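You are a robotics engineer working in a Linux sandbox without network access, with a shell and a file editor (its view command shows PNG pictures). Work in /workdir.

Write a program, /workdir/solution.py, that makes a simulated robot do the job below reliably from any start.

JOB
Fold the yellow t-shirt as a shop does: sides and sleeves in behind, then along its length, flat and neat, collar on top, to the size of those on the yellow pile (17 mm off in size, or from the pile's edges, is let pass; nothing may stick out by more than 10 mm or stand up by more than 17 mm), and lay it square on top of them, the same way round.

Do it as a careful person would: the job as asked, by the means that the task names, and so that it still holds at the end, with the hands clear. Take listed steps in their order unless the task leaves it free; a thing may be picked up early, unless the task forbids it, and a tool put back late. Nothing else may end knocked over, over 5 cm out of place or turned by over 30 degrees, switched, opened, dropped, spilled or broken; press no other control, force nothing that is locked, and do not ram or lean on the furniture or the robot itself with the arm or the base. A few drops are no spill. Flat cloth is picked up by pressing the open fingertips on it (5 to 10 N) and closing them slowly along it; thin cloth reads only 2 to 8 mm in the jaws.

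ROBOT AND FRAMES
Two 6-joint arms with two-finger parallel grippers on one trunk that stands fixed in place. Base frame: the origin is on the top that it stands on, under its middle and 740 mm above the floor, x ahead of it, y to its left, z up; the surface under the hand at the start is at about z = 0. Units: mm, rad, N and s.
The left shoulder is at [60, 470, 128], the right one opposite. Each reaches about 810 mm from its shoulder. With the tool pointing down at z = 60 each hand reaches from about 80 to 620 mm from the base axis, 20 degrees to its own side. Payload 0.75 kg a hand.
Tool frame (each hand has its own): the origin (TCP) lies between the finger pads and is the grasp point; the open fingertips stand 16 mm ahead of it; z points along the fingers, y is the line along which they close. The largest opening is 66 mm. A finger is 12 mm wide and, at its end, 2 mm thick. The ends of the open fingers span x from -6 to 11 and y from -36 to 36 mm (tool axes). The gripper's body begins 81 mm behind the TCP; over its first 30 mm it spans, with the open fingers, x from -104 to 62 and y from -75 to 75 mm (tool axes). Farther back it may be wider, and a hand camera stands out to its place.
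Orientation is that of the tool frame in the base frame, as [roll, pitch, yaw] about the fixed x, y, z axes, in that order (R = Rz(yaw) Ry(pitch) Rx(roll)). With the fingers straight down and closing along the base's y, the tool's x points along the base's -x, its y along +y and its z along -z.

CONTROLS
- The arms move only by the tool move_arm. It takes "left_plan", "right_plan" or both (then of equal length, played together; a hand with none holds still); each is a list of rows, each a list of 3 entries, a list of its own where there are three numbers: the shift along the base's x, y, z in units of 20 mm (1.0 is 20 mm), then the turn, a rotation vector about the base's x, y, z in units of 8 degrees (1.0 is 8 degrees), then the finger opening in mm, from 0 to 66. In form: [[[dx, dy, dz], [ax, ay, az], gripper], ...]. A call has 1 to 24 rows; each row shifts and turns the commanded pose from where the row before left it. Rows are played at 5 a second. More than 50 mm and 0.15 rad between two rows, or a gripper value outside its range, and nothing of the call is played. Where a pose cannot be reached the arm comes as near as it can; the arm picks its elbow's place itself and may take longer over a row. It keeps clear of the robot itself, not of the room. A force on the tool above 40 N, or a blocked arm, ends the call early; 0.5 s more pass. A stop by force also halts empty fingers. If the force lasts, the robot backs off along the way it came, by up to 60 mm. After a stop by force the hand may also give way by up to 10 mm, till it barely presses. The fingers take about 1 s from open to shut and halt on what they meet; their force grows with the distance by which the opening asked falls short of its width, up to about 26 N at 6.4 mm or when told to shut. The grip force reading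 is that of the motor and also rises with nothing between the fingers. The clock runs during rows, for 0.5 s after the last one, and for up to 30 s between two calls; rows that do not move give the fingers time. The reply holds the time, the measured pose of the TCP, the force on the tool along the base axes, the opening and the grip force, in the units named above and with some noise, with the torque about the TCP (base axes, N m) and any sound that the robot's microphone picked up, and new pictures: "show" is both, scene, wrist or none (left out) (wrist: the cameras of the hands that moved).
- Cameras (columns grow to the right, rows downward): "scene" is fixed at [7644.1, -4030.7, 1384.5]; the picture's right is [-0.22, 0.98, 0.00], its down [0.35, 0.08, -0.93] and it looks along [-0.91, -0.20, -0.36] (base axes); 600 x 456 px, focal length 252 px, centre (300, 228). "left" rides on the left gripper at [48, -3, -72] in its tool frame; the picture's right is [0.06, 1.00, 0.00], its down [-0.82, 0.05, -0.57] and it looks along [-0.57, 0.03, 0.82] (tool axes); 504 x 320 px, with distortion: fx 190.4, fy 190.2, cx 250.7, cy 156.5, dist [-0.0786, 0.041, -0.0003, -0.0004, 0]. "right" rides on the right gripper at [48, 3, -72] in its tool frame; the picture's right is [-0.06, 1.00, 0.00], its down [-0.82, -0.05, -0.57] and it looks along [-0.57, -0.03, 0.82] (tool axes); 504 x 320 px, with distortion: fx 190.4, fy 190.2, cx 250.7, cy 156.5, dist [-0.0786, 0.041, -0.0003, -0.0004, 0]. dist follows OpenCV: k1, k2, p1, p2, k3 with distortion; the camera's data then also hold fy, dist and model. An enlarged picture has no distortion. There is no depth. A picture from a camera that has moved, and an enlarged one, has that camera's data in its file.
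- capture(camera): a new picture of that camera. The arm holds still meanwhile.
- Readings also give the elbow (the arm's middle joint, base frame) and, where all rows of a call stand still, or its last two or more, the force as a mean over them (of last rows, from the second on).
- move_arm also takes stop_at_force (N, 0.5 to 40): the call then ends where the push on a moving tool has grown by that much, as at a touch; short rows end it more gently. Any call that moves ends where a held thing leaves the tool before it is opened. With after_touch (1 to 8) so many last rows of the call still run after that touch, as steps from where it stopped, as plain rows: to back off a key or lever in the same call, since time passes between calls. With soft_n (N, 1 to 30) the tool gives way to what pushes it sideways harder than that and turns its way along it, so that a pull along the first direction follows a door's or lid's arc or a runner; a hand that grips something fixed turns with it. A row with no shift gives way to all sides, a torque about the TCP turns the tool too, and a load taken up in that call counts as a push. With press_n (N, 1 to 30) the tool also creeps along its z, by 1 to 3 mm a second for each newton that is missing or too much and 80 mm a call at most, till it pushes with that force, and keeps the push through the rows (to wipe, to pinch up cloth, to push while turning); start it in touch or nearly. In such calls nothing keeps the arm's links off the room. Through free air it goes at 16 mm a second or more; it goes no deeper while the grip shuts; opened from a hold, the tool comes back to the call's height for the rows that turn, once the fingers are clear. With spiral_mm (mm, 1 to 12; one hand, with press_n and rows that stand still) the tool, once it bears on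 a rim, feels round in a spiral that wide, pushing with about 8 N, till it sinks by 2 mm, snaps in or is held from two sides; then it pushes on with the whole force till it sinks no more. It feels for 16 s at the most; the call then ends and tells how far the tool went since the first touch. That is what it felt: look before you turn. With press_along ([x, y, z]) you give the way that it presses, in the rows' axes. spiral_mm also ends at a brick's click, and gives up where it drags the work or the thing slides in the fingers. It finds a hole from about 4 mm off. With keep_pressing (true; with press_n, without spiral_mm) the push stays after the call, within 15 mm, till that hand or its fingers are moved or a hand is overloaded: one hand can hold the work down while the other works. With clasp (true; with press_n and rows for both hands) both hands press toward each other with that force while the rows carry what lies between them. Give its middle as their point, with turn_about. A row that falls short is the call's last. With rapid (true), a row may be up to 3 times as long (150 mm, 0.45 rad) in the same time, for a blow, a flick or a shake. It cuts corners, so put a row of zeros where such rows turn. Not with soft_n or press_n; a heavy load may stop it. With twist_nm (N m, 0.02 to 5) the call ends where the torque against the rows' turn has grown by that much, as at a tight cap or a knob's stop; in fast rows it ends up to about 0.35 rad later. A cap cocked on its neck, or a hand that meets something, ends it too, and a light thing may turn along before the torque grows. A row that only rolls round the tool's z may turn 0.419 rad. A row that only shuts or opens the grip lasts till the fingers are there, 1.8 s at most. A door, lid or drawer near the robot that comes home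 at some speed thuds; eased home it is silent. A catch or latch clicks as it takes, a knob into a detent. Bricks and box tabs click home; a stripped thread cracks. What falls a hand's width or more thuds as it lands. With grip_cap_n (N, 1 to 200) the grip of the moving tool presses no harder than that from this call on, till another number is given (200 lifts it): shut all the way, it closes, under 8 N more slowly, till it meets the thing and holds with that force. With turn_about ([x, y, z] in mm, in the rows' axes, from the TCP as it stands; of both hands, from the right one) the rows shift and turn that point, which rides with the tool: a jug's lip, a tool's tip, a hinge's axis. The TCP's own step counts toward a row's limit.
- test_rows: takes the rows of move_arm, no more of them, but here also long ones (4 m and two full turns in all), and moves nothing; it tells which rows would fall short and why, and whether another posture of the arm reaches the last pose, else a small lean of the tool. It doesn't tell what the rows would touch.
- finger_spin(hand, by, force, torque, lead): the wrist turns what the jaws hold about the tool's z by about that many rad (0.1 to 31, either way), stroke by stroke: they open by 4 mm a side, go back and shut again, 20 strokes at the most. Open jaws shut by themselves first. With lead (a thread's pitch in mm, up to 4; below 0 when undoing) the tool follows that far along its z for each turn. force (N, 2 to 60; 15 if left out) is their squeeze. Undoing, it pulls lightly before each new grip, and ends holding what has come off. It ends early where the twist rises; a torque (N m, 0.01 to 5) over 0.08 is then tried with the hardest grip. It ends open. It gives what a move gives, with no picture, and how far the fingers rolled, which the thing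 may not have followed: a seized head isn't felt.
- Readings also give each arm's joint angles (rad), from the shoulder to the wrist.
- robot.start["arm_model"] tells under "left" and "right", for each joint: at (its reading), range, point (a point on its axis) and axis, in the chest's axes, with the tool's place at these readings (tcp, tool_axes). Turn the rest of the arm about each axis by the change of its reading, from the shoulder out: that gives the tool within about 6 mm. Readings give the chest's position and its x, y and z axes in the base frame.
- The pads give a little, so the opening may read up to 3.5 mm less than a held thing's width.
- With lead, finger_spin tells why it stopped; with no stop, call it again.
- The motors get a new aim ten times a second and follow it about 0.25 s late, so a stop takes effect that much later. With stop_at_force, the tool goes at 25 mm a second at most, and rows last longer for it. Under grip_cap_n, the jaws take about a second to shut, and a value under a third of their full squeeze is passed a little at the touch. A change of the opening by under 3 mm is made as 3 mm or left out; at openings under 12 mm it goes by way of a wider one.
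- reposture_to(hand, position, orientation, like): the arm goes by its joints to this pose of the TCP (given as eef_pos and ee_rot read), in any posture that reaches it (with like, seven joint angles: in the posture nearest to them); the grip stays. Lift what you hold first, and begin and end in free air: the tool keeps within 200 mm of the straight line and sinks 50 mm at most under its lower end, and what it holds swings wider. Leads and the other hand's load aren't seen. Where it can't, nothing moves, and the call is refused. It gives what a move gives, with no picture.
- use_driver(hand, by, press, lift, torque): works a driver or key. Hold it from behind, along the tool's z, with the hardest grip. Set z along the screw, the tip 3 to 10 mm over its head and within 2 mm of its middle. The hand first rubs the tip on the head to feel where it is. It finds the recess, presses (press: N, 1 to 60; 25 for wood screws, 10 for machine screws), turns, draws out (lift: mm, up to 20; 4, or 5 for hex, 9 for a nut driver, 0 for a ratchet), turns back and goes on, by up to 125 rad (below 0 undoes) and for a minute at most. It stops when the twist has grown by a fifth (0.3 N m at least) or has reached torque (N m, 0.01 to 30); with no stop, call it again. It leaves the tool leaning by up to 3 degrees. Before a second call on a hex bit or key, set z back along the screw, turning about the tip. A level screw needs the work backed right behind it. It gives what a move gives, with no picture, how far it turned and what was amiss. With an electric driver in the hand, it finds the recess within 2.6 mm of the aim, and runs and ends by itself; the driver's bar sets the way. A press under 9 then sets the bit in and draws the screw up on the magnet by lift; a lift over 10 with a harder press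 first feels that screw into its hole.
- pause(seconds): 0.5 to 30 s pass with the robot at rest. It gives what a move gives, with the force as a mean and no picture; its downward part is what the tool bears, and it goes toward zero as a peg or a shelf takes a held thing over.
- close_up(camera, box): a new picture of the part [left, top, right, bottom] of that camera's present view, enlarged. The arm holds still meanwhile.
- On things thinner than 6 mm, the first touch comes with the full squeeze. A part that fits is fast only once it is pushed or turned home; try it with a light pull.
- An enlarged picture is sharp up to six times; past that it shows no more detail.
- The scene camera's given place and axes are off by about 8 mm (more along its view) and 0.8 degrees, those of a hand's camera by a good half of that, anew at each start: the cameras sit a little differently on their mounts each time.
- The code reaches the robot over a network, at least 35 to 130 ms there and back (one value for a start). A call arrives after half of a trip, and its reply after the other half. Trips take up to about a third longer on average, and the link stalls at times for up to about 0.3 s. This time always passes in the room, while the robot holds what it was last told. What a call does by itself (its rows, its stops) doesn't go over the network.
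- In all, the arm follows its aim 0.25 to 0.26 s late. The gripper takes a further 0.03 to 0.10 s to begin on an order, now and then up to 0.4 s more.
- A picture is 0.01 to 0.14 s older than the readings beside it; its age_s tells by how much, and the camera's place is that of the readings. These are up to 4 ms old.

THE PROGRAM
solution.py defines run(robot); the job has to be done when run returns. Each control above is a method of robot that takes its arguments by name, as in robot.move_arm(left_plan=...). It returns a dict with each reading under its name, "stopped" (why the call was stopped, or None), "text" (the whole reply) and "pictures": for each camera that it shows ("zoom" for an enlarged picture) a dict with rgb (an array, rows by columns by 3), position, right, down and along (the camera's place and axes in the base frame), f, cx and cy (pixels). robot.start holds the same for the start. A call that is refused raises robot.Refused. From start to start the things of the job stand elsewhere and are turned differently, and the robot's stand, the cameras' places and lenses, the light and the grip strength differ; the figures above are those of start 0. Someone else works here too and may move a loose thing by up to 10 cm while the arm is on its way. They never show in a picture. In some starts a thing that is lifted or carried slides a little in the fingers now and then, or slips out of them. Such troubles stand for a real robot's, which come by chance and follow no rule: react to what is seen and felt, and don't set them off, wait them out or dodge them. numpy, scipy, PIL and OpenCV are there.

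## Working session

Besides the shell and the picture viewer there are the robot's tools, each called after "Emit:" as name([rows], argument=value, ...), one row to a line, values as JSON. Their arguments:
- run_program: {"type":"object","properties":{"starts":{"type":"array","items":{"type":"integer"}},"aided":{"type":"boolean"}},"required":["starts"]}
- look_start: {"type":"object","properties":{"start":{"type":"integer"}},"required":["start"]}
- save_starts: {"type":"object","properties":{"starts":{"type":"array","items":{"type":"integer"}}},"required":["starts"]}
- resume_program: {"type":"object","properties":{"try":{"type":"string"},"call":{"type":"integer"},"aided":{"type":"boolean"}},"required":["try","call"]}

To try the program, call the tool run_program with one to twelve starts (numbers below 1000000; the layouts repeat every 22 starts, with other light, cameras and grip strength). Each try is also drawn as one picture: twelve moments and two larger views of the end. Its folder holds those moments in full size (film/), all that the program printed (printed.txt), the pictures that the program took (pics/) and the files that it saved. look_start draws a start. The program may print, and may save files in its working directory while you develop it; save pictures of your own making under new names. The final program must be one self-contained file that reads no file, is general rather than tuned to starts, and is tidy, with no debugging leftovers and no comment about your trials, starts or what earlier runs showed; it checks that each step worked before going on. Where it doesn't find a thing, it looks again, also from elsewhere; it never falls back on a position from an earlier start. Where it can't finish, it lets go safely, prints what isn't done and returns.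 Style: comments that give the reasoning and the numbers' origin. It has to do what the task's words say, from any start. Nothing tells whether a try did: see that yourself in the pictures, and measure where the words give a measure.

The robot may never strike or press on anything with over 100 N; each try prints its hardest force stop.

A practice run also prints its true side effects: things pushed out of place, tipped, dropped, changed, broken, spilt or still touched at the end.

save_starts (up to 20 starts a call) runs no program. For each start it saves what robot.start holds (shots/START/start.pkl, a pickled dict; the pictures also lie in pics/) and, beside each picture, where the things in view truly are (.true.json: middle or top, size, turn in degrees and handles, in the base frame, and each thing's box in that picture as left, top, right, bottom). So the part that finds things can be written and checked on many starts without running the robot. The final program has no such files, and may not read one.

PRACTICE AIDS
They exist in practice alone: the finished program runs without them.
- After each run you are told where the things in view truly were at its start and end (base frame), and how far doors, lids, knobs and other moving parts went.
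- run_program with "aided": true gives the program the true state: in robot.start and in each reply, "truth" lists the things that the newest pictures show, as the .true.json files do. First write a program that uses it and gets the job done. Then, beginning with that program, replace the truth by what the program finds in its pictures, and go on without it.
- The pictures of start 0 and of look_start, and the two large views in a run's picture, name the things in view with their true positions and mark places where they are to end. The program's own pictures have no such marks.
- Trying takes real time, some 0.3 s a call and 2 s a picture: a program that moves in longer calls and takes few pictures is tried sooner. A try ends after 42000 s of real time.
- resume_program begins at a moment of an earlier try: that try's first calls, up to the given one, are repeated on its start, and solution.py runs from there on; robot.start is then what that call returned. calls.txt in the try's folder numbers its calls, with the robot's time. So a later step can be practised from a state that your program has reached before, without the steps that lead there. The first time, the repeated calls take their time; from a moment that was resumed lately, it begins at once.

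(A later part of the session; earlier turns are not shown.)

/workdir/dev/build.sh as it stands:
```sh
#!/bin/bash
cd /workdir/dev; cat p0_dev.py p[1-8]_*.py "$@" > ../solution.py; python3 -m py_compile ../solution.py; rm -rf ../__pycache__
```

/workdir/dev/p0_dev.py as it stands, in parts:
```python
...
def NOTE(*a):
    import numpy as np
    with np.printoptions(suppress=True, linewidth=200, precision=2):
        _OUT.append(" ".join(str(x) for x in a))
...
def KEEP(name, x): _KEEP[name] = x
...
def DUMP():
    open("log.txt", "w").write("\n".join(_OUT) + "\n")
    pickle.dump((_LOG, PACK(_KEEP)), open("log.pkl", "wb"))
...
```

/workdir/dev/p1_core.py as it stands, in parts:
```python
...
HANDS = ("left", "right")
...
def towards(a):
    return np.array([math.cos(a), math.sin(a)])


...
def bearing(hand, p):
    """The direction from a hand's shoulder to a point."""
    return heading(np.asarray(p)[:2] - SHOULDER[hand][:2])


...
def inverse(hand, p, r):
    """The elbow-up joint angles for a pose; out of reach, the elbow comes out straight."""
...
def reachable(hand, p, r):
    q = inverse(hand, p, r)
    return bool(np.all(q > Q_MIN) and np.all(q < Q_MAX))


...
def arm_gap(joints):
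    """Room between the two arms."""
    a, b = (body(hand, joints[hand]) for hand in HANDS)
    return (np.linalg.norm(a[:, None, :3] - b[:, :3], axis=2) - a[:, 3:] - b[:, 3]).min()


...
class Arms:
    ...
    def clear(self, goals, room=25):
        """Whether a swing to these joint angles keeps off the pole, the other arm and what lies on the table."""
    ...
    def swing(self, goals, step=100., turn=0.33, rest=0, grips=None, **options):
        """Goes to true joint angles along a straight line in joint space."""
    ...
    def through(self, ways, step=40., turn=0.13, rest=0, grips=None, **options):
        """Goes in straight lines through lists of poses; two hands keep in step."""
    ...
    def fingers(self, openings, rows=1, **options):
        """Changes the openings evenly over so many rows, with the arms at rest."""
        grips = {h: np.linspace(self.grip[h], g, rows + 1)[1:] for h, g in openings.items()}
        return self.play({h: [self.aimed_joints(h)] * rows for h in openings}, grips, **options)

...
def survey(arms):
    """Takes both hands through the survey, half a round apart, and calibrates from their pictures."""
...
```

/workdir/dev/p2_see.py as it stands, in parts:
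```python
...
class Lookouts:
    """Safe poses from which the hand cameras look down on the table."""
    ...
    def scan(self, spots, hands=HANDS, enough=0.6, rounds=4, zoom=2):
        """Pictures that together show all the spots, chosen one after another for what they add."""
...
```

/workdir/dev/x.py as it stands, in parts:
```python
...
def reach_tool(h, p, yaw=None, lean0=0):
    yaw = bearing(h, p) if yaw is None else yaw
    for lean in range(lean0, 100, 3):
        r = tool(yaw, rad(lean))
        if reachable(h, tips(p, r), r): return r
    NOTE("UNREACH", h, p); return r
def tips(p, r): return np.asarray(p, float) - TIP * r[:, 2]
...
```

View /tmp/a.png

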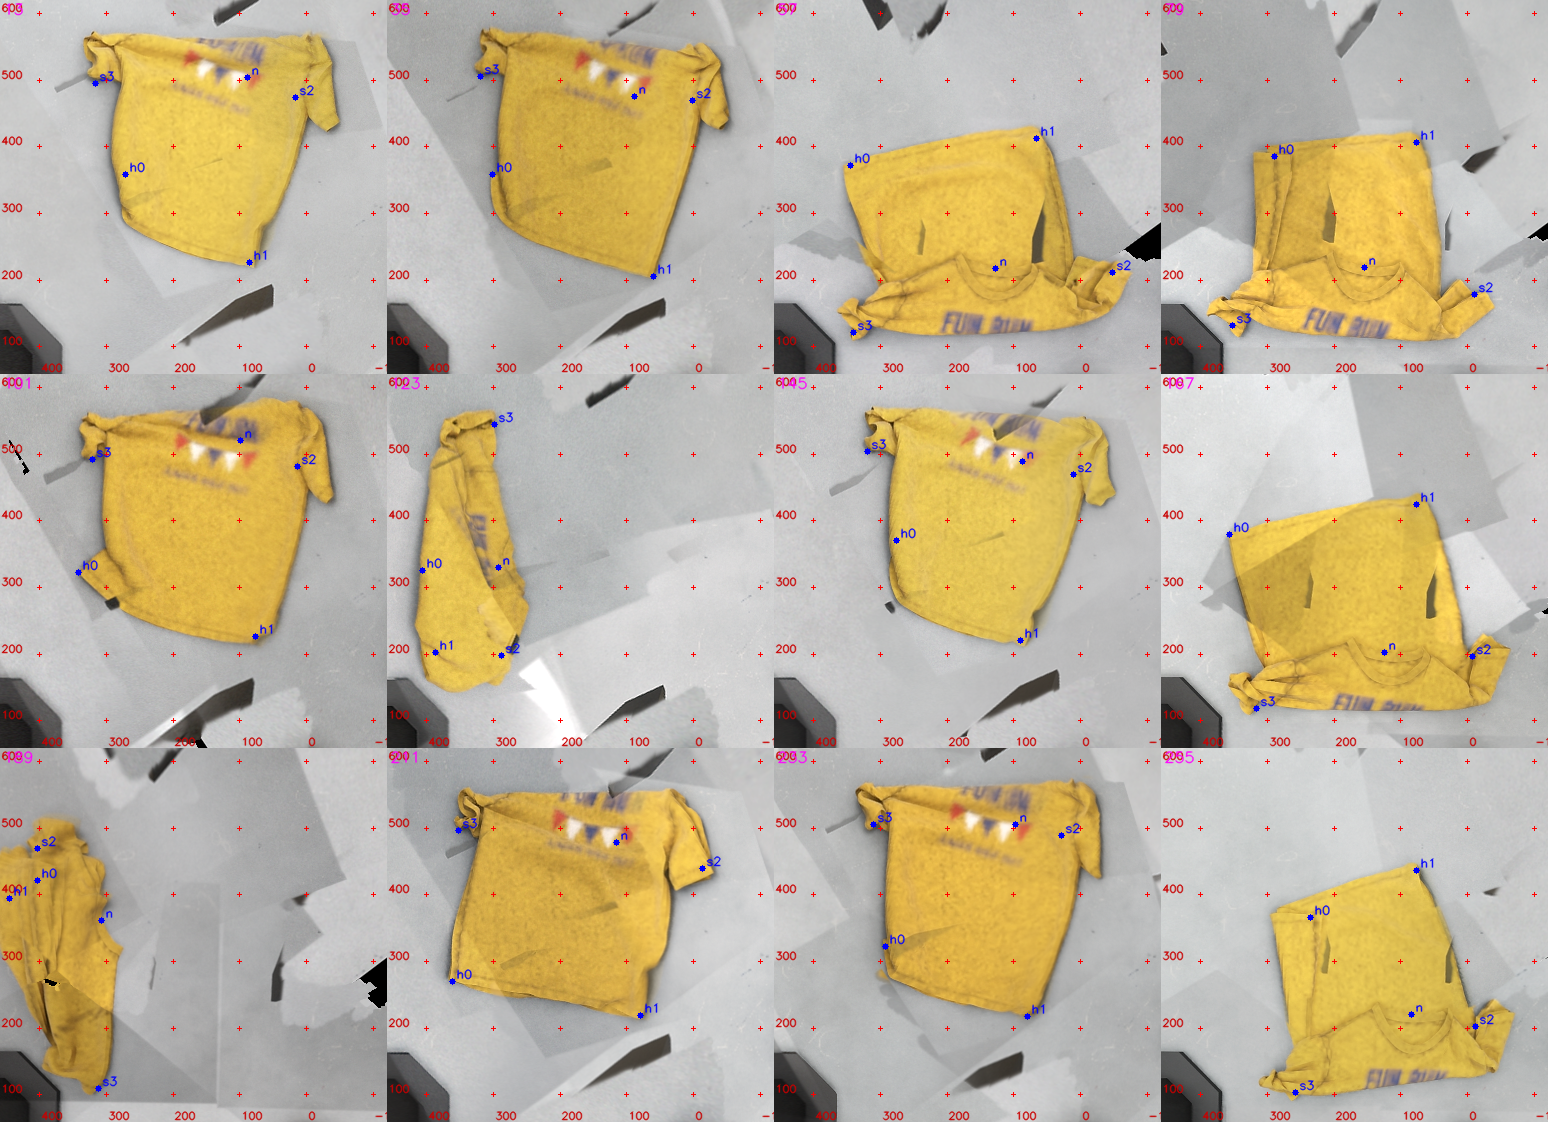

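```bash
cd /workdir/runs; for s in 123 189 79 233 211; do echo == $s; sed -n '/^#41/,/^laid/p' 011_start$s/log.txt | cut -c1-200 | grep -v "^pinched"; done
```

```text
== 123
#41 t=41.2 wall=171  |l n=3 [106.4 111.2  24.6] w=65.9 F=[-0.7, -1.5, 6.5] |r n=3 [288.2  54.7  24.8] w=65.9 F=[0.4, 3.0, 8.7]
#42 t=45.8 wall=415 press_n,press_along |l n=9 [110.8 109.4  20.7] w=4.1 F=[3.7, 1.9, 10.1] |r n=9 [284.5  58.4  22.2] w=8.1 F=[-6.3, -5.9, 10.0]
#45 t=46.9 wall=475  |l n=2 [108.5 117.4  52.8] w=3.7 F=[1.2, -0.2, -8.2] |r n=2 [284.5  49.5  34.5] w=6.7 F=[-1.0, -1.1, -6.8]
#46 t=50.1 wall=618  |l n=13 [299.5 249.5 496.9] w=3.7 F=[-9.6, -0.2, -14.8] |r n=13 [299.7 -54.6 491.8] w=6.7 F=[-11.9, -9.3, -18.7]
#47 t=51.1 wall=670  |l n=2 [302.2 261.3 499.2] w=3.7 F=[2.3, -6.6, 4.6] |r n=2 [298.6 -65.4 493.6] w=6.3 F=[-7.9, -3.0, -12.2]
#48 t=51.9 wall=707  |l n=1 [305.4 270.5 497.5] w=3.7 F=[7.3, -8.8, 11.0] |r n=1 [307.  -67.1 478.9] w=5.9 F=[15.3, 20.3, 20.1]
#49 t=53.4 wall=762  |l n=1 [309.6 284.5 494.8] w=3.7 F=[-3.7, 0.7, -6.4] |r n=1 [300.4 -88.8 496.9] w=0.0 F=[4.4, 3.7, 6.3] STOPPED stopped in row 1 (right hand): the held thing left the tool; the co
#50 t=54.4 wall=784  |l n=2 [307.7 294.2 496.1] w=3.7 F=[4.3, -2.7, -1.6] |r n=2 [302.5 -93.5 494.9] w=0.0 F=[1.6, 4.0, 0.3]
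hang 0.13 511.0 [[302.0, 327.0, 190.0], [296.0, 288.0, 28.0], [340.0, 196.0, 52.0], [323.0, 253.0, 495.0]] [364.0, 260.0, 274.0]
#54 t=59.3 wall=922  |l n=20 [532.3 334.8  35.7] w=3.7 F=[-14.8, 2.9, -0.9] |r n=20 [530.8 -28.7  31. ] w=0.0 F=[-21.2, -16.6, 0.7]
#55 t=61.1 wall=971  |l n=2 [533.9 334.7  34.8] w=40.0 F=[-15.7, 4.5, 0.6] |r n=2 [533.  -27.1  31. ] w=40.0 F=[-24.0, -17.8, -0.4]
#56 t=62.4 wall=1005  |l n=3 [533.9 335.1 125.4] w=40.0 F=[-0.5, 0.8, -6.7] |r n=3 [533.7 -27.9 108.9] w=40.0 F=[0.0, 1.3, -6.4]
laid 0.35 43.0 [[325.0, 407.0, 2.0], [203.0, 387.0, 1.0], [198.0, 288.0, 1.0], [545.0, 299.0, 13.0]] [330.0, 293.0, 2.0]
== 189
#41 t=38.0 wall=148  |l n=3 [106.3 109.5  20.8] w=35.0 F=[-0.4, 0.1, 15.4] |r n=3 [289.1  54.6  20.1] w=35.0 F=[2.7, 6.0, 12.5]
#42 t=45.1 wall=477  |l n=6 [106.9 107.8  20.9] w=6.4 F=[-1.3, -0.9, 16.0] |r n=6 [284.6  56.9  20.2] w=5.9 F=[0.0, 3.1, 8.5]
#45 t=46.7 wall=549  |l n=2 [106.8 116.4  51.4] w=3.1 F=[1.0, -1.0, -8.6] |r n=2 [282.6  48.3  34.4] w=5.6 F=[0.2, 1.0, -8.6]
#46 t=49.9 wall=675  |l n=13 [303.1 249.9 499.4] w=3.1 F=[-8.8, 1.3, -14.8] |r n=13 [300.3 -54.7 496.5] w=5.3 F=[-12.0, -10.7, -18.4]
#47 t=51.0 wall=711  |l n=2 [309.5 262.2 496.8] w=3.1 F=[10.8, -6.8, 14.2] |r n=2 [301.2 -65.6 499.6] w=5.6 F=[-8.4, -6.6, -13.0]
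#48 t=51.7 wall=736  |l n=1 [309.  272.7 496.7] w=3.1 F=[11.6, -5.8, 13.1] |r n=1 [309.6 -67.7 484.8] w=5.6 F=[14.9, 17.6, 20.5]
#49 t=52.6 wall=761  |l n=1 [309.1 281.8 497.6] w=3.1 F=[10.2, -7.2, 10.6] |r n=1 [300.1 -83.9 499.7] w=5.6 F=[-13.1, -8.8, -19.5]
#50 t=54.2 wall=813  |l n=1 [309.6 294.9 496.9] w=3.1 F=[0.0, -1.9, 0.5] |r n=1 [311.8 -89.1 485.1] w=0.0 F=[9.1, 7.2, 15.8] STOPPED stopped in row 1 (right hand): the held thing left the tool; the co
hang 0.15 499.0 [[297.0, 228.0, 193.0], [419.0, 262.0, 44.0], [283.0, 271.0, 34.0], [280.0, 259.0, 481.0]] [292.0, 220.0, 263.0]
#54 t=59.9 wall=978  |l n=24 [212.2 335.8  81.2] w=3.1 F=[7.6, -5.2, 0.6] |r n=24 [212.  -22.4  70. ] w=0.0 F=[6.0, 19.0, -2.1]
#55 t=60.9 wall=1008  |l n=2 [137.1 337.3  39.1] w=3.1 F=[5.8, -7.3, -1.0] |r n=2 [136.7 -23.6  28.7] w=0.0 F=[2.2, 15.8, -2.8]
#56 t=63.5 wall=1069  |l n=2 [136.5 337.4  38.1] w=40.3 F=[2.3, -0.8, 2.5] |r n=2 [136.1 -25.   26.1] w=40.0 F=[0.8, 7.2, -5.3]
#57 t=64.7 wall=1075  |l n=3 [133.4 337.2 141.1] w=40.3 F=[2.8, -1.6, -6.5] |r n=3 [135.6 -18.9 130.9] w=40.0 F=[0.9, 0.9, -7.5]
laid 0.35 63.0 [[422.0, 403.0, 49.0], [395.0, 445.0, 2.0], [470.0, 403.0, 1.0], [109.0, 312.0, 1.0]] [361.0, 307.0, 2.0]
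== 79
#41 t=39.0 wall=153  |l n=3 [107.5 106.3  19.6] w=50.0 F=[-1.7, 0.7, 22.0] |r n=3 [291.4  59.2  21.5] w=50.0 F=[3.4, 3.6, 13.5]
#42 t=46.6 wall=619  |l n=6 [112.  105.4  19.7] w=7.6 F=[3.1, 2.3, 20.4] |r n=6 [281.9  63.9  21.3] w=8.0 F=[0.5, 6.4, 15.2]
#45 t=48.5 wall=725  |l n=2 [107.8 114.5  45.1] w=4.0 F=[0.4, 0.0, -8.1] |r n=2 [284.9  53.2  34.3] w=3.2 F=[-2.3, -2.5, -6.4]
#46 t=51.7 wall=842  |l n=13 [299.8 250.3 499.3] w=3.8 F=[-8.2, 0.5, -15.2] |r n=13 [299.6 -54.3 496.5] w=3.2 F=[-13.1, -11.9, -19.0]
#47 t=52.8 wall=878  |l n=2 [304.5 263.3 499.1] w=3.8 F=[7.6, -5.1, 10.6] |r n=2 [299.4 -66.3 499.8] w=3.2 F=[-13.8, -11.7, -20.7]
#48 t=53.7 wall=905  |l n=1 [307.8 271.6 496.3] w=3.8 F=[11.7, -5.4, 13.6] |r n=1 [308.8 -66.9 484.1] w=3.2 F=[15.2, 18.5, 20.9]
#49 t=54.7 wall=940  |l n=1 [308.3 281.6 496.9] w=3.6 F=[11.3, -9.6, 13.2] |r n=1 [299.4 -81.9 497.2] w=3.2 F=[-12.4, -5.9, -20.5]
#50 t=55.5 wall=972  |l n=1 [307.2 289.1 496.4] w=3.6 F=[12.1, -11.1, 13.2] |r n=1 [306.7 -82.6 484.2] w=3.2 F=[16.7, 22.9, 21.2]
hang 0.18 506.0 [[364.0, 203.0, 264.0], [267.0, 55.0, 171.0], [329.0, -48.0, 395.0], [281.0, 286.0, 488.0]] [338.0, 55.0, 422.0]
#54 t=61.4 wall=1144  |l n=24 [215.5 332.9  83. ] w=3.6 F=[7.5, -11.5, 0.0] |r n=24 [213.3 -12.9  68.1] w=3.2 F=[6.4, 24.5, -1.1]
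#55 t=62.4 wall=1172  |l n=2 [141.4 333.7  39.1] w=3.6 F=[5.8, -12.9, -0.1] |r n=2 [138.9 -14.4  26.5] w=3.2 F=[2.5, 21.6, -1.5]
#56 t=64.8 wall=1222  |l n=2 [139.3 332.   38.5] w=39.6 F=[3.9, -2.8, 4.0] |r n=2 [138.3 -19.1  22.5] w=40.0 F=[1.6, 10.6, -3.3]
#57 t=66.1 wall=1238  |l n=3 [138.7 337.4 140.6] w=39.6 F=[2.8, -1.0, -7.7] |r n=3 [137.1 -17.2 126. ] w=40.0 F=[0.5, 1.9, -7.3]
laid 0.59 39.0 [[385.0, 290.0, 17.0], [406.0, 76.0, 2.0], [178.0, -10.0, 14.0], [132.0, 352.0, 1.0]] [219.0, 155.0, 6.0]
== 233
#41 t=38.1 wall=162  |l n=3 [106.5 105.3  20.4] w=34.8 F=[-1.1, 1.0, 21.1] |r n=3 [290.5  59.   21.4] w=35.2 F=[5.0, 10.1, 18.5]
#42 t=41.3 wall=315  |l n=6 [107.9 102.8  20.6] w=6.0 F=[0.2, -0.9, 2.8] |r n=6 [284.7  62.9  21.7] w=6.2 F=[-1.0, -2.7, 2.2] STOPPED stopped in row 5 (right hand): the held thing left the tool; the c
#45 t=42.9 wall=385  |l n=2 [107.6 108.4  61.8] w=3.4 F=[1.1, -0.7, -8.6] |r n=2 [283.2  61.3  51.1] w=4.2 F=[1.0, 2.5, -8.1]
#46 t=46.1 wall=504  |l n=13 [304.1 244.6 503.2] w=3.4 F=[-9.9, 2.0, -16.0] |r n=13 [303.8 -50.6 506. ] w=4.2 F=[-11.8, -10.6, -18.2]
#47 t=47.1 wall=537  |l n=2 [310.6 258.2 498.5] w=3.4 F=[9.8, -5.3, 11.0] |r n=2 [302.8 -63.3 507.9] w=4.2 F=[-10.9, -9.4, -16.8]
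#48 t=47.9 wall=562  |l n=1 [312.6 268.7 498.7] w=3.4 F=[7.6, -4.3, 6.2] |r n=1 [312.3 -64.  492.9] w=4.2 F=[13.9, 15.7, 19.3]
#49 t=48.6 wall=587  |l n=1 [309.9 278.9 501.2] w=3.4 F=[11.3, -6.6, 14.6] |r n=1 [303.  -80.2 507.7] w=4.2 F=[-6.5, -3.3, -8.0]
#50 t=49.4 wall=614  |l n=1 [309.5 287.5 500.9] w=3.4 F=[11.4, -8.9, 12.7] |r n=1 [311.6 -81.3 493.8] w=4.2 F=[11.8, 16.8, 16.7]
hang 0.17 511.0 [[366.0, 218.0, 260.0], [285.0, 52.0, 164.0], [321.0, -24.0, 441.0], [285.0, 272.0, 499.0]] [346.0, 51.0, 438.0]
#54 t=54.0 wall=782 rapid |l n=7 [303.  293.8 514.5] w=3.4 F=[-10.1, -4.0, -17.7] |r n=7 [304.4 -76.  512.3] w=4.2 F=[-12.1, -6.7, -19.1]
shaken 0.16 525.0 [[341.0, 186.0, 261.0], [276.0, 44.0, 176.0], [313.0, -18.0, 460.0], [279.0, 279.0, 512.0]] [343.0, 58.0, 461.0]
#58 t=59.0 wall=995  |l n=20 [532.3 326.4  34.9] w=3.4 F=[-16.2, 1.8, -0.2] |r n=20 [537.4 -16.8  37.2] w=4.2 F=[-23.9, -15.3, 0.8]
#59 t=61.4 wall=1071  |l n=2 [531.8 323.5  34.6] w=40.4 F=[4.9, -2.8, 2.7] |r n=2 [540.8 -20.6  33.2] w=40.2 F=[4.2, 3.7, 3.3]
#60 t=62.7 wall=1098  |l n=3 [537.1 331.2 125. ] w=40.4 F=[0.4, -0.3, -6.8] |r n=3 [541.1 -24.3 116.5] w=40.2 F=[0.8, 0.5, -6.7]
laid 0.64 34.0 [[323.0, 293.0, 6.0], [217.0, 80.0, 8.0], [489.0, 29.0, 1.0], [505.0, 311.0, 14.0]] [506.0, 97.0, 2.0]
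== 211
#41 t=37.9 wall=142  |l n=3 [106.9 111.1  23. ] w=24.4 F=[-0.2, -1.6, 5.3] |r n=3 [288.8  53.9  23.4] w=24.4 F=[0.5, 2.4, 6.1]
#42 t=45.5 wall=516 press_n,press_along |l n=9 [107.  108.1  20.7] w=3.3 F=[-1.4, -2.6, 11.8] |r n=9 [288.9  56.4  19.2] w=2.0 F=[-3.0, -6.4, 11.3]
#45 t=46.7 wall=571  |l n=2 [106.8 116.5  52.6] w=3.1 F=[-1.4, 0.3, -8.8] |r n=2 [286.2  48.5  29.7] w=2.0 F=[-0.4, -1.4, -6.6]
#46 t=49.9 wall=689  |l n=13 [300.2 251.5 495.3] w=3.1 F=[-8.8, -0.1, -14.0] |r n=13 [302.5 -54.  484.7] w=2.0 F=[-12.0, -10.2, -17.8]
#47 t=50.9 wall=717  |l n=2 [304.8 265.1 496.6] w=3.1 F=[5.2, -4.5, 8.4] |r n=2 [301.  -67.5 488.6] w=2.0 F=[-12.4, -11.2, -19.4]
#48 t=51.8 wall=739  |l n=1 [308.1 274.8 493.8] w=3.1 F=[7.6, -3.6, 7.7] |r n=1 [309.9 -70.2 476.2] w=2.0 F=[13.0, 15.6, 17.6]
#49 t=52.6 wall=760  |l n=1 [308.7 283.6 494. ] w=3.1 F=[4.0, -3.4, 1.6] |r n=1 [301.1 -84.6 489.1] w=2.0 F=[-10.9, -8.1, -17.5]
#50 t=53.4 wall=781  |l n=1 [308.1 292.8 494.6] w=3.1 F=[11.7, -6.3, 11.6] |r n=1 [308.1 -87.4 479.3] w=2.0 F=[8.9, 13.9, 10.8]
hang 0.17 492.0 [[359.0, 218.0, 235.0], [263.0, 59.0, 150.0], [345.0, -28.0, 375.0], [276.0, 284.0, 475.0]] [337.0, 52.0, 421.0]
#54 t=56.4 wall=862 rapid |l n=11 [302.  283.8 498.1] w=3.1 F=[-10.2, -2.9, -15.3] |r n=11 [300.5 -86.  487.2] w=2.0 F=[-12.5, -9.0, -17.0]
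shaken 0.16 494.0 [[278.0, 290.0, 219.0], [261.0, 35.0, 143.0], [331.0, -54.0, 374.0], [273.0, 277.0, 473.0]] [329.0, 46.0, 424.0]
#58 t=61.4 wall=1017  |l n=20 [534.3 330.3  31.2] w=3.1 F=[-15.3, 2.1, -1.5] |r n=20 [531.5 -22.7  20.9] w=2.0 F=[-21.5, -14.8, 2.8]
#59 t=63.6 wall=1080  |l n=2 [534.9 329.5  29.7] w=40.0 F=[1.1, -0.3, 0.3] |r n=2 [535.  -23.7  18.7] w=39.2 F=[10.0, 6.8, 6.1]
#60 t=64.8 wall=1099  |l n=3 [539.7 335.4 119.8] w=40.0 F=[-0.2, -0.4, -7.8] |r n=3 [537.2 -28.8  93.8] w=39.6 F=[1.1, 0.4, -6.8]
laid 0.7 32.0 [[270.0, 361.0, 5.0], [219.0, 80.0, 5.0], [439.0, -14.0, 10.0], [497.0, 352.0, 7.0]] [479.0, 115.0, 2.0]
```

```bash
cd /workdir/dev; ls ../shots | sort -n | tr '\n' ' '; cat > e6.py <<'EOF'
def run(robot):
    A = Arms(robot); rng = np.random.default_rng(int(robot.start["left_eef_pos"][0] * 10))
    try:
        NOTE(survey(A)); L = Lookouts(A)
        g = np.mgrid[-560:681:40, -560:641:40].reshape(2, -1).T
        KEEP("scan", L.scan(g, rounds=9, enough=.45, zoom=1))
        KEEP("first", len(_LOG))
        for k in range(5):
            for _ in range(500):
                P = {h: np.array([rng.uniform(170, 360), s * rng.uniform(-130, 300), rng.uniform(150, 200)]) for h, s in zip(HANDS, (1, -1))}
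                Y = {h: bearing(h, P[h]) + rng.uniform(-.4, .4) for h in HANDS}
                R = {h: reach_tool(h, P[h] + [*(50 * towards(bearing(h, P[h]))), 30], Y[h]) for h in HANDS}
                G = {h: inverse(h, tips(P[h], R[h]), R[h]) for h in HANDS}
                if all(reachable(h, tips(P[h], R[h]), R[h]) for h in HANDS) and A.clear(G) and arm_gap(G) > 110: break
            else: continue
            A.swing(G, step=45, turn=.14)
            for j in range(7):
                d = {h: rng.uniform(-1, 1, 3) * (30 if j % 3 else 12) for h in HANDS}
                A.through({h: [(tips(P[h] + d[h], R[h]), R[h])] for h in HANDS}, step=rng.choice([12, 25, 45]))
            A.fingers({h: 66 for h in HANDS}, 3)
    finally:
        DUMP()
EOF
cat lib1.py e6.py > x.py; python3 fake.py x.py 13;  python3 fake.py x.py 17; ./build.sh x.py
```

```text
0 1 2 3 4 5 6 7 8 9 10 11 12 13 14 15 16 17 18 19 20 21 22 27 34 35 37 38 39 57 61 79 101 123 145 167 189 211 233 255 sim time 93.19999999999997
sim time 91.80000000000003
```

Emit:
run_program(starts=[0,1,2,3,4,5,6,7,8,9,10], aided=true)

```text
start 0: the program ran to its end; ended at 109 s after 98 calls; force stops 0; side effects: none; picture: runs/012_start0/film.png
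truly, at the start (base frame, mm): tape roll middle [491.0, -406.0, 24.0], turned -88.0 degrees; forme leaflet middle [521.0, -697.0, 133.0], turned 2.0 degrees; card box middle [720.0, -378.0, 18.0], turned 100.0 degrees
truly, at the end (base frame, mm): yellow t-shirt middle [137.0, 153.0, 24.0], its own corners (two of the hem, then the upper outer ends) [[125.0, 181.0, 1.0], [117.0, 157.0, 1.0], [169.0, 108.0, 1.0], [55.0, 154.0, 7.0]], the middle of its top edge [197.0, 163.0, 10.0], 23% lying open; folded yellow t-shirt middle [167.0, -211.0, 52.0], turned -59.0 degrees; folded yellow t-shirt middle [174.0, -218.0, 10.0], turned -60.0 degrees; tape roll middle [491.0, -406.0, 24.0], turned -88.0 degrees

start 1: the program ran to its end; ended at 117 s after 98 calls; force stops 0; side effects: none; picture: runs/012_start1/film.png
truly, at the start (base frame, mm): yellow t-shirt middle [175.0, 46.0, 24.0], its own corners (two of the hem, then the upper outer ends) [[181.0, 76.0, 1.0], [161.0, 61.0, 1.0], [177.0, -8.0, 1.0], [108.0, 93.0, 7.0]], the middle of its top edge [231.0, 22.0, 10.0], 23% lying open; tape roll middle [490.0, -533.0, 24.0], turned -94.0 degrees; card box middle [721.0, -528.0, 18.0], turned 94.0 degrees; forme leaflet middle [491.0, -825.0, 133.0], turned -4.0 degrees
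truly, at the end (base frame, mm): yellow t-shirt middle [175.0, 46.0, 24.0], its own corners (two of the hem, then the upper outer ends) [[181.0, 76.0, 1.0], [161.0, 61.0, 1.0], [177.0, -8.0, 1.0], [108.0, 93.0, 7.0]], the middle of its top edge [231.0, 22.0, 10.0], 23% lying open; folded yellow t-shirt middle [197.0, -209.0, 52.0], turned -109.0 degrees; folded yellow t-shirt middle [198.0, -218.0, 10.0], turned -111.0 degrees; tape roll middle [490.0, -533.0, 24.0], turned -94.0 degrees

start 2: the program ran to its end; ended at 110 s after 98 calls; force stops 0; side effects: none; picture: runs/012_start2/film.png
truly, at the start (base frame, mm): tape roll middle [543.0, -297.0, 24.0], turned -76.0 degrees; forme leaflet middle [634.0, -574.0, 133.0], turned 14.0 degrees; folded yellow t-shirt middle [255.0, -171.0, 52.0], turned -82.0 degrees; folded yellow t-shirt middle [255.0, -176.0, 31.0], turned -81.0 degrees; folded yellow t-shirt middle [262.0, -182.0, 10.0], turned -84.0 degrees; wood type e block middle [489.0, -815.0, 12.0], turned 14.0 degrees; flower ornament middle [425.0, -831.0, 12.0], turned 14.0 degrees; wood type f block middle [361.0, -848.0, 12.0], turned 14.0 degrees
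truly, at the end (base frame, mm): yellow t-shirt middle [111.0, 208.0, 24.0], its own corners (two of the hem, then the upper outer ends) [[93.0, 232.0, 1.0], [91.0, 207.0, 1.0], [152.0, 172.0, 1.0], [31.0, 190.0, 7.0]], the middle of its top edge [167.0, 232.0, 10.0], 23% lying open; folded yellow t-shirt middle [255.0, -171.0, 52.0], turned -82.0 degrees; folded yellow t-shirt middle [262.0, -182.0, 10.0], turned -84.0 degrees; tape roll middle [543.0, -297.0, 24.0], turned -76.0 degrees

start 3: the program ran to its end; ended at 118 s after 98 calls; force stops 0; side effects: none; picture: runs/012_start3/film.png
truly, at the start (base frame, mm): yellow t-shirt middle [75.0, 173.0, 24.0], its own corners (two of the hem, then the upper outer ends) [[70.0, 203.0, 1.0], [56.0, 182.0, 1.0], [95.0, 123.0, 1.0], [-5.0, 195.0, 7.0]], the middle of its top edge [136.0, 169.0, 10.0], 23% lying open; tape roll middle [561.0, -355.0, 24.0], turned -83.0 degrees; forme leaflet middle [617.0, -641.0, 133.0], turned 7.0 degrees; folded yellow t-shirt middle [175.0, -168.0, 52.0], turned -98.0 degrees; wood type e block middle [443.0, -862.0, 12.0], turned 7.0 degrees; flower ornament middle [378.0, -871.0, 12.0], turned 7.0 degrees
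truly, at the end (base frame, mm): yellow t-shirt middle [75.0, 173.0, 24.0], its own corners (two of the hem, then the upper outer ends) [[70.0, 203.0, 1.0], [56.0, 182.0, 1.0], [95.0, 123.0, 1.0], [-5.0, 195.0, 7.0]], the middle of its top edge [136.0, 169.0, 10.0], 23% lying open; folded yellow t-shirt middle [175.0, -168.0, 52.0], turned -98.0 degrees; tape roll middle [561.0, -355.0, 24.0], turned -83.0 degrees

start 4: the program ran to its end; ended at 113 s after 98 calls; force stops 0; side effects: none; picture: runs/012_start4/film.png
truly, at the start (base frame, mm): yellow t-shirt middle [45.0, 149.0, 24.0], its own corners (two of the hem, then the upper outer ends) [[23.0, 170.0, 1.0], [25.0, 145.0, 1.0], [90.0, 119.0, 1.0], [-32.0, 120.0, 7.0]], the middle of its top edge [97.0, 181.0, 10.0], 23% lying open; tape roll middle [534.0, -348.0, 24.0], turned -77.0 degrees; forme leaflet middle [617.0, -627.0, 133.0], turned 13.0 degrees; folded yellow t-shirt middle [222.0, -191.0, 52.0], turned -67.0 degrees; folded yellow t-shirt middle [221.0, -186.0, 31.0], turned -66.0 degrees; folded yellow t-shirt middle [229.0, -189.0, 10.0], turned -69.0 degrees; wood type e block middle [466.0, -864.0, 12.0], turned 13.0 degrees; card box middle [754.0, -278.0, 18.0], turned 111.0 degrees
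truly, at the end (base frame, mm): yellow t-shirt middle [45.0, 149.0, 24.0], its own corners (two of the hem, then the upper outer ends) [[23.0, 170.0, 1.0], [25.0, 145.0, 1.0], [90.0, 119.0, 1.0], [-32.0, 120.0, 7.0]], the middle of its top edge [97.0, 181.0, 10.0], 23% lying open; folded yellow t-shirt middle [222.0, -191.0, 52.0], turned -67.0 degrees; tape roll middle [534.0, -348.0, 24.0], turned -77.0 degrees

start 5: the program ran to its end; ended at 117 s after 99 calls; force stops 0; side effects: none; picture: runs/012_start5/film.png
truly, at the start (base frame, mm): yellow t-shirt middle [175.0, 26.0, 24.0], its own corners (two of the hem, then the upper outer ends) [[165.0, 55.0, 1.0], [155.0, 32.0, 1.0], [201.0, -22.0, 1.0], [93.0, 37.0, 7.0]], the middle of its top edge [235.0, 29.0, 10.0], 23% lying open; tape roll middle [458.0, -570.0, 24.0], turned -94.0 degrees; card box middle [688.0, -566.0, 18.0], turned 94.0 degrees; folded yellow t-shirt middle [197.0, -212.0, 52.0], turned -124.0 degrees; folded yellow t-shirt middle [194.0, -207.0, 31.0], turned -123.0 degrees; folded yellow t-shirt middle [196.0, -216.0, 10.0], turned -126.0 degrees; card box middle [757.0, 422.0, 18.0], turned 81.0 degrees; forme leaflet middle [457.0, -862.0, 133.0], turned -4.0 degrees
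truly, at the end (base frame, mm): yellow t-shirt middle [175.0, 26.0, 24.0], its own corners (two of the hem, then the upper outer ends) [[165.0, 55.0, 1.0], [155.0, 32.0, 1.0], [201.0, -22.0, 1.0], [93.0, 37.0, 7.0]], the middle of its top edge [235.0, 29.0, 10.0], 23% lying open; folded yellow t-shirt middle [197.0, -212.0, 52.0], turned -124.0 degrees; folded yellow t-shirt middle [194.0, -207.0, 31.0], turned -123.0 degrees; folded yellow t-shirt middle [196.0, -216.0, 10.0], turned -126.0 degrees; tape roll middle [458.0, -570.0, 24.0], turned -94.0 degrees

start 6: the program ran to its end; ended at 105 s after 98 calls; force stops 0; side effects: none; picture: runs/012_start6/film.png
truly, at the start (base frame, mm): yellow t-shirt middle [170.0, 146.0, 24.0], its own corners (two of the hem, then the upper outer ends) [[171.0, 177.0, 1.0], [154.0, 159.0, 1.0], [179.0, 92.0, 1.0], [97.0, 184.0, 7.0]], the middle of its top edge [228.0, 130.0, 10.0], 23% lying open; tape roll middle [328.0, -565.0, 24.0], turned -104.0 degrees; card box middle [556.0, -602.0, 18.0], turned 84.0 degrees; forme leaflet middle [277.0, -853.0, 133.0], turned -14.0 degrees
truly, at the end (base frame, mm): yellow t-shirt middle [170.0, 146.0, 24.0], its own corners (two of the hem, then the upper outer ends) [[171.0, 177.0, 1.0], [154.0, 159.0, 1.0], [179.0, 92.0, 1.0], [97.0, 184.0, 7.0]], the middle of its top edge [228.0, 130.0, 10.0], 23% lying open; folded yellow t-shirt middle [203.0, -176.0, 52.0], turned -103.0 degrees; folded yellow t-shirt middle [206.0, -183.0, 10.0], turned -105.0 degrees

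start 7: the program ran to its end; ended at 119 s after 98 calls; force stops 0; side effects: none; picture: runs/012_start7/film.png
truly, at the start (base frame, mm): yellow t-shirt middle [133.0, 127.0, 24.0], its own corners (two of the hem, then the upper outer ends) [[142.0, 156.0, 1.0], [120.0, 143.0, 1.0], [128.0, 73.0, 1.0], [71.0, 182.0, 7.0]], the middle of its top edge [185.0, 97.0, 10.0], 23% lying open; tape roll middle [468.0, -520.0, 24.0], turned -97.0 degrees; card box middle [699.0, -528.0, 18.0], turned 91.0 degrees; forme leaflet middle [452.0, -811.0, 133.0], turned -7.0 degrees; folded yellow t-shirt middle [230.0, -160.0, 10.0], turned -101.0 degrees
truly, at the end (base frame, mm): yellow t-shirt middle [133.0, 127.0, 24.0], its own corners (two of the hem, then the upper outer ends) [[142.0, 156.0, 1.0], [120.0, 143.0, 1.0], [128.0, 73.0, 1.0], [71.0, 182.0, 7.0]], the middle of its top edge [185.0, 97.0, 10.0], 23% lying open; folded yellow t-shirt middle [226.0, -151.0, 52.0], turned -99.0 degrees; folded yellow t-shirt middle [225.0, -152.0, 31.0], turned -98.0 degrees; folded yellow t-shirt middle [230.0, -160.0, 10.0], turned -101.0 degrees; tape roll middle [468.0, -520.0, 24.0], turned -97.0 degrees

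start 8: the program ran to its end; ended at 108 s after 98 calls; force stops 0; side effects: none; picture: runs/012_start8/film.png
truly, at the start (base frame, mm): tape roll middle [467.0, -464.0, 24.0], turned -94.0 degrees; forme leaflet middle [465.0, -756.0, 133.0], turned -4.0 degrees; folded yellow t-shirt middle [239.0, -199.0, 52.0], turned -126.0 degrees; card box middle [698.0, -461.0, 18.0], turned 94.0 degrees; folded yellow t-shirt middle [236.0, -194.0, 31.0], turned -125.0 degrees; folded yellow t-shirt middle [237.0, -202.0, 10.0], turned -128.0 degrees
truly, at the end (base frame, mm): yellow t-shirt middle [176.0, 233.0, 24.0], its own corners (two of the hem, then the upper outer ends) [[183.0, 263.0, 1.0], [162.0, 249.0, 1.0], [173.0, 179.0, 1.0], [112.0, 285.0, 7.0]], the middle of its top edge [229.0, 205.0, 10.0], 24% lying open

start 9: the program ran to its end; ended at 113 s after 98 calls; force stops 0; side effects: none; picture: runs/012_start9/film.png
truly, at the start (base frame, mm): yellow t-shirt middle [161.0, 97.0, 24.0], its own corners (two of the hem, then the upper outer ends) [[140.0, 119.0, 1.0], [141.0, 93.0, 1.0], [206.0, 66.0, 1.0], [83.0, 70.0, 7.0]], the middle of its top edge [214.0, 127.0, 10.0], 23% lying open; tape roll middle [545.0, -455.0, 24.0], turned -84.0 degrees; forme leaflet middle [595.0, -743.0, 133.0], turned 6.0 degrees; card box middle [772.0, -411.0, 18.0], turned 104.0 degrees
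truly, at the end (base frame, mm): yellow t-shirt middle [161.0, 97.0, 24.0], its own corners (two of the hem, then the upper outer ends) [[140.0, 119.0, 1.0], [141.0, 93.0, 1.0], [206.0, 66.0, 1.0], [83.0, 70.0, 7.0]], the middle of its top edge [214.0, 127.0, 10.0], 23% lying open; folded yellow t-shirt middle [125.0, -231.0, 52.0], turned -97.0 degrees; folded yellow t-shirt middle [129.0, -242.0, 10.0], turned -98.0 degrees; tape roll middle [545.0, -455.0, 24.0], turned -84.0 degrees

start 10: the program ran to its end; ended at 113 s after 98 calls; force stops 0; side effects: none; picture: runs/012_start10/film.png
truly, at the start (base frame, mm): yellow t-shirt middle [124.0, 121.0, 24.0], its own corners (two of the hem, then the upper outer ends) [[115.0, 150.0, 1.0], [104.0, 128.0, 1.0], [150.0, 73.0, 1.0], [42.0, 133.0, 7.0]], the middle of its top edge [184.0, 124.0, 10.0], 23% lying open; tape roll middle [567.0, -378.0, 24.0], turned -77.0 degrees; forme leaflet middle [654.0, -656.0, 133.0], turned 13.0 degrees
truly, at the end (base frame, mm): yellow t-shirt middle [124.0, 121.0, 24.0], its own corners (two of the hem, then the upper outer ends) [[115.0, 150.0, 1.0], [104.0, 128.0, 1.0], [150.0, 73.0, 1.0], [42.0, 133.0, 7.0]], the middle of its top edge [184.0, 124.0, 10.0], 23% lying open; folded yellow t-shirt middle [201.0, -210.0, 52.0], turned -96.0 degrees; tape roll middle [567.0, -378.0, 24.0], turned -77.0 degrees
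```

Emit:
run_program(starts=[11,12,13,14,15,16,17,18,19,20,21], aided=true)

```text
start 11: the program ran to its end; ended at 112 s after 99 calls; force stops 0; side effects: none; picture: runs/013_start11/film.png
truly, at the start (base frame, mm): yellow t-shirt middle [139.0, 141.0, 24.0], its own corners (two of the hem, then the upper outer ends) [[124.0, 168.0, 1.0], [118.0, 143.0, 1.0], [173.0, 99.0, 1.0], [56.0, 137.0, 7.0]], the middle of its top edge [197.0, 156.0, 10.0], 23% lying open; tape roll middle [547.0, -458.0, 24.0], turned -84.0 degrees; forme leaflet middle [596.0, -746.0, 133.0], turned 6.0 degrees; card box middle [774.0, -415.0, 18.0], turned 104.0 degrees
truly, at the end (base frame, mm): yellow t-shirt middle [139.0, 141.0, 24.0], its own corners (two of the hem, then the upper outer ends) [[124.0, 168.0, 1.0], [118.0, 143.0, 1.0], [173.0, 99.0, 1.0], [56.0, 137.0, 7.0]], the middle of its top edge [197.0, 156.0, 10.0], 23% lying open; folded yellow t-shirt middle [165.0, -272.0, 52.0], turned -102.0 degrees; tape roll middle [547.0, -458.0, 24.0], turned -84.0 degrees

start 12: the program ran to its end; ended at 113 s after 99 calls; force stops 0; side effects: none; picture: runs/013_start12/film.png
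truly, at the start (base frame, mm): yellow t-shirt middle [128.0, 125.0, 24.0], its own corners (two of the hem, then the upper outer ends) [[139.0, 154.0, 1.0], [117.0, 143.0, 1.0], [119.0, 72.0, 1.0], [71.0, 185.0, 7.0]], the middle of its top edge [178.0, 91.0, 10.0], 23% lying open; tape roll middle [355.0, -552.0, 24.0], turned -101.0 degrees; card box middle [584.0, -576.0, 18.0], turned 87.0 degrees; forme leaflet middle [319.0, -842.0, 133.0], turned -11.0 degrees; folded yellow t-shirt middle [84.0, -222.0, 52.0], turned -82.0 degrees; folded yellow t-shirt middle [83.0, -224.0, 31.0], turned -81.0 degrees; folded yellow t-shirt middle [90.0, -227.0, 10.0], turned -83.0 degrees
truly, at the end (base frame, mm): yellow t-shirt middle [128.0, 125.0, 24.0], its own corners (two of the hem, then the upper outer ends) [[139.0, 154.0, 1.0], [117.0, 143.0, 1.0], [119.0, 72.0, 1.0], [71.0, 185.0, 7.0]], the middle of its top edge [178.0, 91.0, 10.0], 23% lying open; folded yellow t-shirt middle [84.0, -222.0, 52.0], turned -82.0 degrees; folded yellow t-shirt middle [83.0, -224.0, 31.0], turned -81.0 degrees; folded yellow t-shirt middle [90.0, -227.0, 10.0], turned -83.0 degrees; tape roll middle [355.0, -552.0, 24.0], turned -101.0 degrees

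start 13: the program ran to its end; ended at 112 s after 98 calls; force stops 0; side effects: none; picture: runs/013_start13/film.png
truly, at the start (base frame, mm): yellow t-shirt middle [195.0, 89.0, 24.0], its own corners (two of the hem, then the upper outer ends) [[177.0, 113.0, 1.0], [174.0, 88.0, 1.0], [235.0, 52.0, 1.0], [114.0, 73.0, 7.0]], the middle of its top edge [251.0, 112.0, 10.0], 24% lying open; tape roll middle [531.0, -497.0, 24.0], turned -90.0 degrees; folded yellow t-shirt middle [229.0, -265.0, 52.0], turned -118.0 degrees; folded yellow t-shirt middle [225.0, -260.0, 31.0], turned -117.0 degrees; folded yellow t-shirt middle [228.0, -268.0, 10.0], turned -120.0 degrees; forme leaflet middle [552.0, -788.0, 133.0], turned 0.0 degrees; card box middle [761.0, -476.0, 18.0], turned 98.0 degrees
truly, at the end (base frame, mm): yellow t-shirt middle [195.0, 89.0, 24.0], its own corners (two of the hem, then the upper outer ends) [[177.0, 113.0, 1.0], [174.0, 88.0, 1.0], [235.0, 52.0, 1.0], [114.0, 73.0, 7.0]], the middle of its top edge [251.0, 112.0, 10.0], 24% lying open; folded yellow t-shirt middle [229.0, -265.0, 52.0], turned -118.0 degrees; folded yellow t-shirt middle [225.0, -260.0, 31.0], turned -117.0 degrees; folded yellow t-shirt middle [228.0, -268.0, 10.0], turned -120.0 degrees

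start 14: the program ran to its end; ended at 115 s after 98 calls; force stops 0; side effects: none; picture: runs/013_start14/film.png
truly, at the start (base frame, mm): yellow t-shirt middle [168.0, 168.0, 24.0], its own corners (two of the hem, then the upper outer ends) [[147.0, 191.0, 1.0], [147.0, 166.0, 1.0], [211.0, 136.0, 1.0], [89.0, 144.0, 7.0]], the middle of its top edge [221.0, 197.0, 10.0], 23% lying open; tape roll middle [580.0, -421.0, 24.0], turned -84.0 degrees; forme leaflet middle [633.0, -708.0, 133.0], turned 6.0 degrees
truly, at the end (base frame, mm): yellow t-shirt middle [168.0, 168.0, 24.0], its own corners (two of the hem, then the upper outer ends) [[147.0, 191.0, 1.0], [147.0, 166.0, 1.0], [211.0, 136.0, 1.0], [89.0, 144.0, 7.0]], the middle of its top edge [221.0, 197.0, 10.0], 23% lying open; tape roll middle [580.0, -421.0, 24.0], turned -84.0 degrees

start 15: the program ran to its end; ended at 115 s after 98 calls; force stops 0; side effects: none; picture: runs/013_start15/film.png
truly, at the start (base frame, mm): yellow t-shirt middle [9.0, 161.0, 24.0], its own corners (two of the hem, then the upper outer ends) [[8.0, 192.0, 1.0], [-8.0, 172.0, 1.0], [22.0, 108.0, 1.0], [-66.0, 193.0, 7.0]], the middle of its top edge [69.0, 149.0, 10.0], 24% lying open; tape roll middle [381.0, -480.0, 24.0], turned -94.0 degrees; card box middle [611.0, -476.0, 18.0], turned 94.0 degrees; forme leaflet middle [380.0, -772.0, 133.0], turned -4.0 degrees; card box middle [682.0, 511.0, 18.0], turned 81.0 degrees
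truly, at the end (base frame, mm): yellow t-shirt middle [9.0, 161.0, 24.0], its own corners (two of the hem, then the upper outer ends) [[8.0, 192.0, 1.0], [-8.0, 172.0, 1.0], [22.0, 108.0, 1.0], [-66.0, 193.0, 7.0]], the middle of its top edge [69.0, 149.0, 10.0], 24% lying open; folded yellow t-shirt middle [40.0, -208.0, 52.0], turned -66.0 degrees; folded yellow t-shirt middle [38.0, -213.0, 31.0], turned -65.0 degrees; folded yellow t-shirt middle [46.0, -216.0, 10.0], turned -68.0 degrees; tape roll middle [381.0, -480.0, 24.0], turned -94.0 degrees; card box middle [682.0, 511.0, 18.0], turned 81.0 degrees

start 16: the program ran to its end; ended at 111 s after 98 calls; force stops 0; side effects: none; picture: runs/013_start16/film.png
truly, at the start (base frame, mm): yellow t-shirt middle [72.0, 226.0, 24.0], its own corners (two of the hem, then the upper outer ends) [[67.0, 257.0, 1.0], [53.0, 235.0, 1.0], [92.0, 176.0, 1.0], [-7.0, 248.0, 7.0]], the middle of its top edge [132.0, 222.0, 10.0], 23% lying open; tape roll middle [495.0, -413.0, 24.0], turned -87.0 degrees; forme leaflet middle [528.0, -703.0, 133.0], turned 3.0 degrees; card box middle [724.0, -383.0, 18.0], turned 101.0 degrees; folded yellow t-shirt middle [253.0, -103.0, 52.0], turned -103.0 degrees; folded yellow t-shirt middle [250.0, -107.0, 31.0], turned -102.0 degrees; folded yellow t-shirt middle [255.0, -112.0, 10.0], turned -104.0 degrees
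truly, at the end (base frame, mm): yellow t-shirt middle [72.0, 226.0, 24.0], its own corners (two of the hem, then the upper outer ends) [[67.0, 257.0, 1.0], [53.0, 235.0, 1.0], [92.0, 176.0, 1.0], [-7.0, 248.0, 7.0]], the middle of its top edge [132.0, 222.0, 10.0], 23% lying open; folded yellow t-shirt middle [253.0, -103.0, 52.0], turned -103.0 degrees; folded yellow t-shirt middle [250.0, -107.0, 31.0], turned -102.0 degrees; folded yellow t-shirt middle [255.0, -112.0, 10.0], turned -104.0 degrees; tape roll middle [495.0, -413.0, 24.0], turned -87.0 degrees

start 17: the program ran to its end; ended at 118 s after 98 calls; force stops 0; side effects: none; picture: runs/013_start17/film.png
truly, at the start (base frame, mm): 
truly, at the end (base frame, mm): yellow t-shirt middle [20.0, -179.0, 24.0], its own corners (two of the hem, then the upper outer ends) [[22.0, -209.0, 1.0], [38.0, -189.0, 1.0], [5.0, -126.0, 1.0], [97.0, -208.0, 7.0]], the middle of its top edge [-40.0, -169.0, 10.0], 23% lying open; folded yellow t-shirt middle [38.0, 229.0, 52.0], turned 100.0 degrees

start 18: the program ran to its end; ended at 116 s after 98 calls; force stops 0; side effects: none; picture: runs/013_start18/film.png
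truly, at the start (base frame, mm): yellow t-shirt middle [174.0, 44.0, 24.0], its own corners (two of the hem, then the upper outer ends) [[161.0, 72.0, 1.0], [154.0, 48.0, 1.0], [207.0, 1.0, 1.0], [92.0, 43.0, 7.0]], the middle of its top edge [234.0, 57.0, 10.0], 23% lying open; tape roll middle [502.0, -528.0, 24.0], turned -90.0 degrees; folded yellow t-shirt middle [251.0, -228.0, 52.0], turned -61.0 degrees; folded yellow t-shirt middle [249.0, -233.0, 31.0], turned -60.0 degrees; folded yellow t-shirt middle [257.0, -235.0, 10.0], turned -63.0 degrees; card box middle [732.0, -507.0, 18.0], turned 98.0 degrees; forme leaflet middle [523.0, -819.0, 133.0], turned 0.0 degrees
truly, at the end (base frame, mm): yellow t-shirt middle [174.0, 44.0, 24.0], its own corners (two of the hem, then the upper outer ends) [[161.0, 72.0, 1.0], [154.0, 48.0, 1.0], [207.0, 1.0, 1.0], [92.0, 43.0, 7.0]], the middle of its top edge [234.0, 57.0, 10.0], 23% lying open; folded yellow t-shirt middle [251.0, -228.0, 52.0], turned -61.0 degrees; folded yellow t-shirt middle [249.0, -233.0, 31.0], turned -60.0 degrees

start 19: the program ran to its end; ended at 108 s after 98 calls; force stops 0; side effects: none; picture: runs/013_start19/film.png
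truly, at the start (base frame, mm): yellow t-shirt middle [195.0, 70.0, 24.0], its own corners (two of the hem, then the upper outer ends) [[201.0, 100.0, 1.0], [181.0, 84.0, 1.0], [196.0, 15.0, 1.0], [128.0, 117.0, 7.0]], the middle of its top edge [251.0, 45.0, 10.0], 23% lying open; folded yellow t-shirt middle [123.0, -232.0, 52.0], turned -87.0 degrees; folded yellow t-shirt middle [123.0, -227.0, 31.0], turned -86.0 degrees; folded yellow t-shirt middle [130.0, -233.0, 10.0], turned -88.0 degrees
truly, at the end (base frame, mm): yellow t-shirt middle [195.0, 70.0, 24.0], its own corners (two of the hem, then the upper outer ends) [[201.0, 100.0, 1.0], [181.0, 84.0, 1.0], [196.0, 15.0, 1.0], [128.0, 117.0, 7.0]], the middle of its top edge [251.0, 45.0, 10.0], 23% lying open; folded yellow t-shirt middle [123.0, -232.0, 52.0], turned -87.0 degrees; folded yellow t-shirt middle [130.0, -233.0, 10.0], turned -88.0 degrees; tape roll middle [452.0, -570.0, 24.0], turned -98.0 degrees

start 20: the program ran to its end; ended at 115 s after 98 calls; force stops 0; side effects: none; picture: runs/013_start20/film.png
truly, at the start (base frame, mm): yellow t-shirt middle [118.0, 148.0, 24.0], its own corners (two of the hem, then the upper outer ends) [[119.0, 178.0, 1.0], [101.0, 160.0, 1.0], [127.0, 94.0, 1.0], [45.0, 186.0, 7.0]], the middle of its top edge [176.0, 131.0, 10.0], 23% lying open; tape roll middle [445.0, -468.0, 24.0], turned -96.0 degrees; forme leaflet middle [433.0, -760.0, 133.0], turned -6.0 degrees; card box middle [676.0, -473.0, 18.0], turned 92.0 degrees; folded yellow t-shirt middle [252.0, -115.0, 52.0], turned -123.0 degrees; folded yellow t-shirt middle [249.0, -110.0, 31.0], turned -122.0 degrees; folded yellow t-shirt middle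 [251.0, -118.0, 10.0], turned -125.0 degrees
truly, at the end (base frame, mm): yellow t-shirt middle [118.0, 148.0, 24.0], its own corners (two of the hem, then the upper outer ends) [[119.0, 178.0, 1.0], [101.0, 160.0, 1.0], [127.0, 94.0, 1.0], [45.0, 186.0, 7.0]], the middle of its top edge [176.0, 131.0, 10.0], 23% lying open; folded yellow t-shirt middle [252.0, -115.0, 52.0], turned -123.0 degrees

start 21: the program ran to its end; ended at 108 s after 98 calls; force stops 0; side effects: none; picture: runs/013_start21/film.png
truly, at the start (base frame, mm): tape roll middle [323.0, -461.0, 24.0], turned -98.0 degrees; card box middle [554.0, -473.0, 18.0], turned 90.0 degrees; forme leaflet middle [302.0, -752.0, 133.0], turned -8.0 degrees
truly, at the end (base frame, mm): yellow t-shirt middle [90.0, 178.0, 24.0], its own corners (two of the hem, then the upper outer ends) [[98.0, 207.0, 1.0], [77.0, 194.0, 1.0], [86.0, 124.0, 1.0], [28.0, 232.0, 7.0]], the middle of its top edge [143.0, 148.0, 10.0], 23% lying open; card box middle [554.0, -473.0, 18.0], turned 90.0 degrees
```

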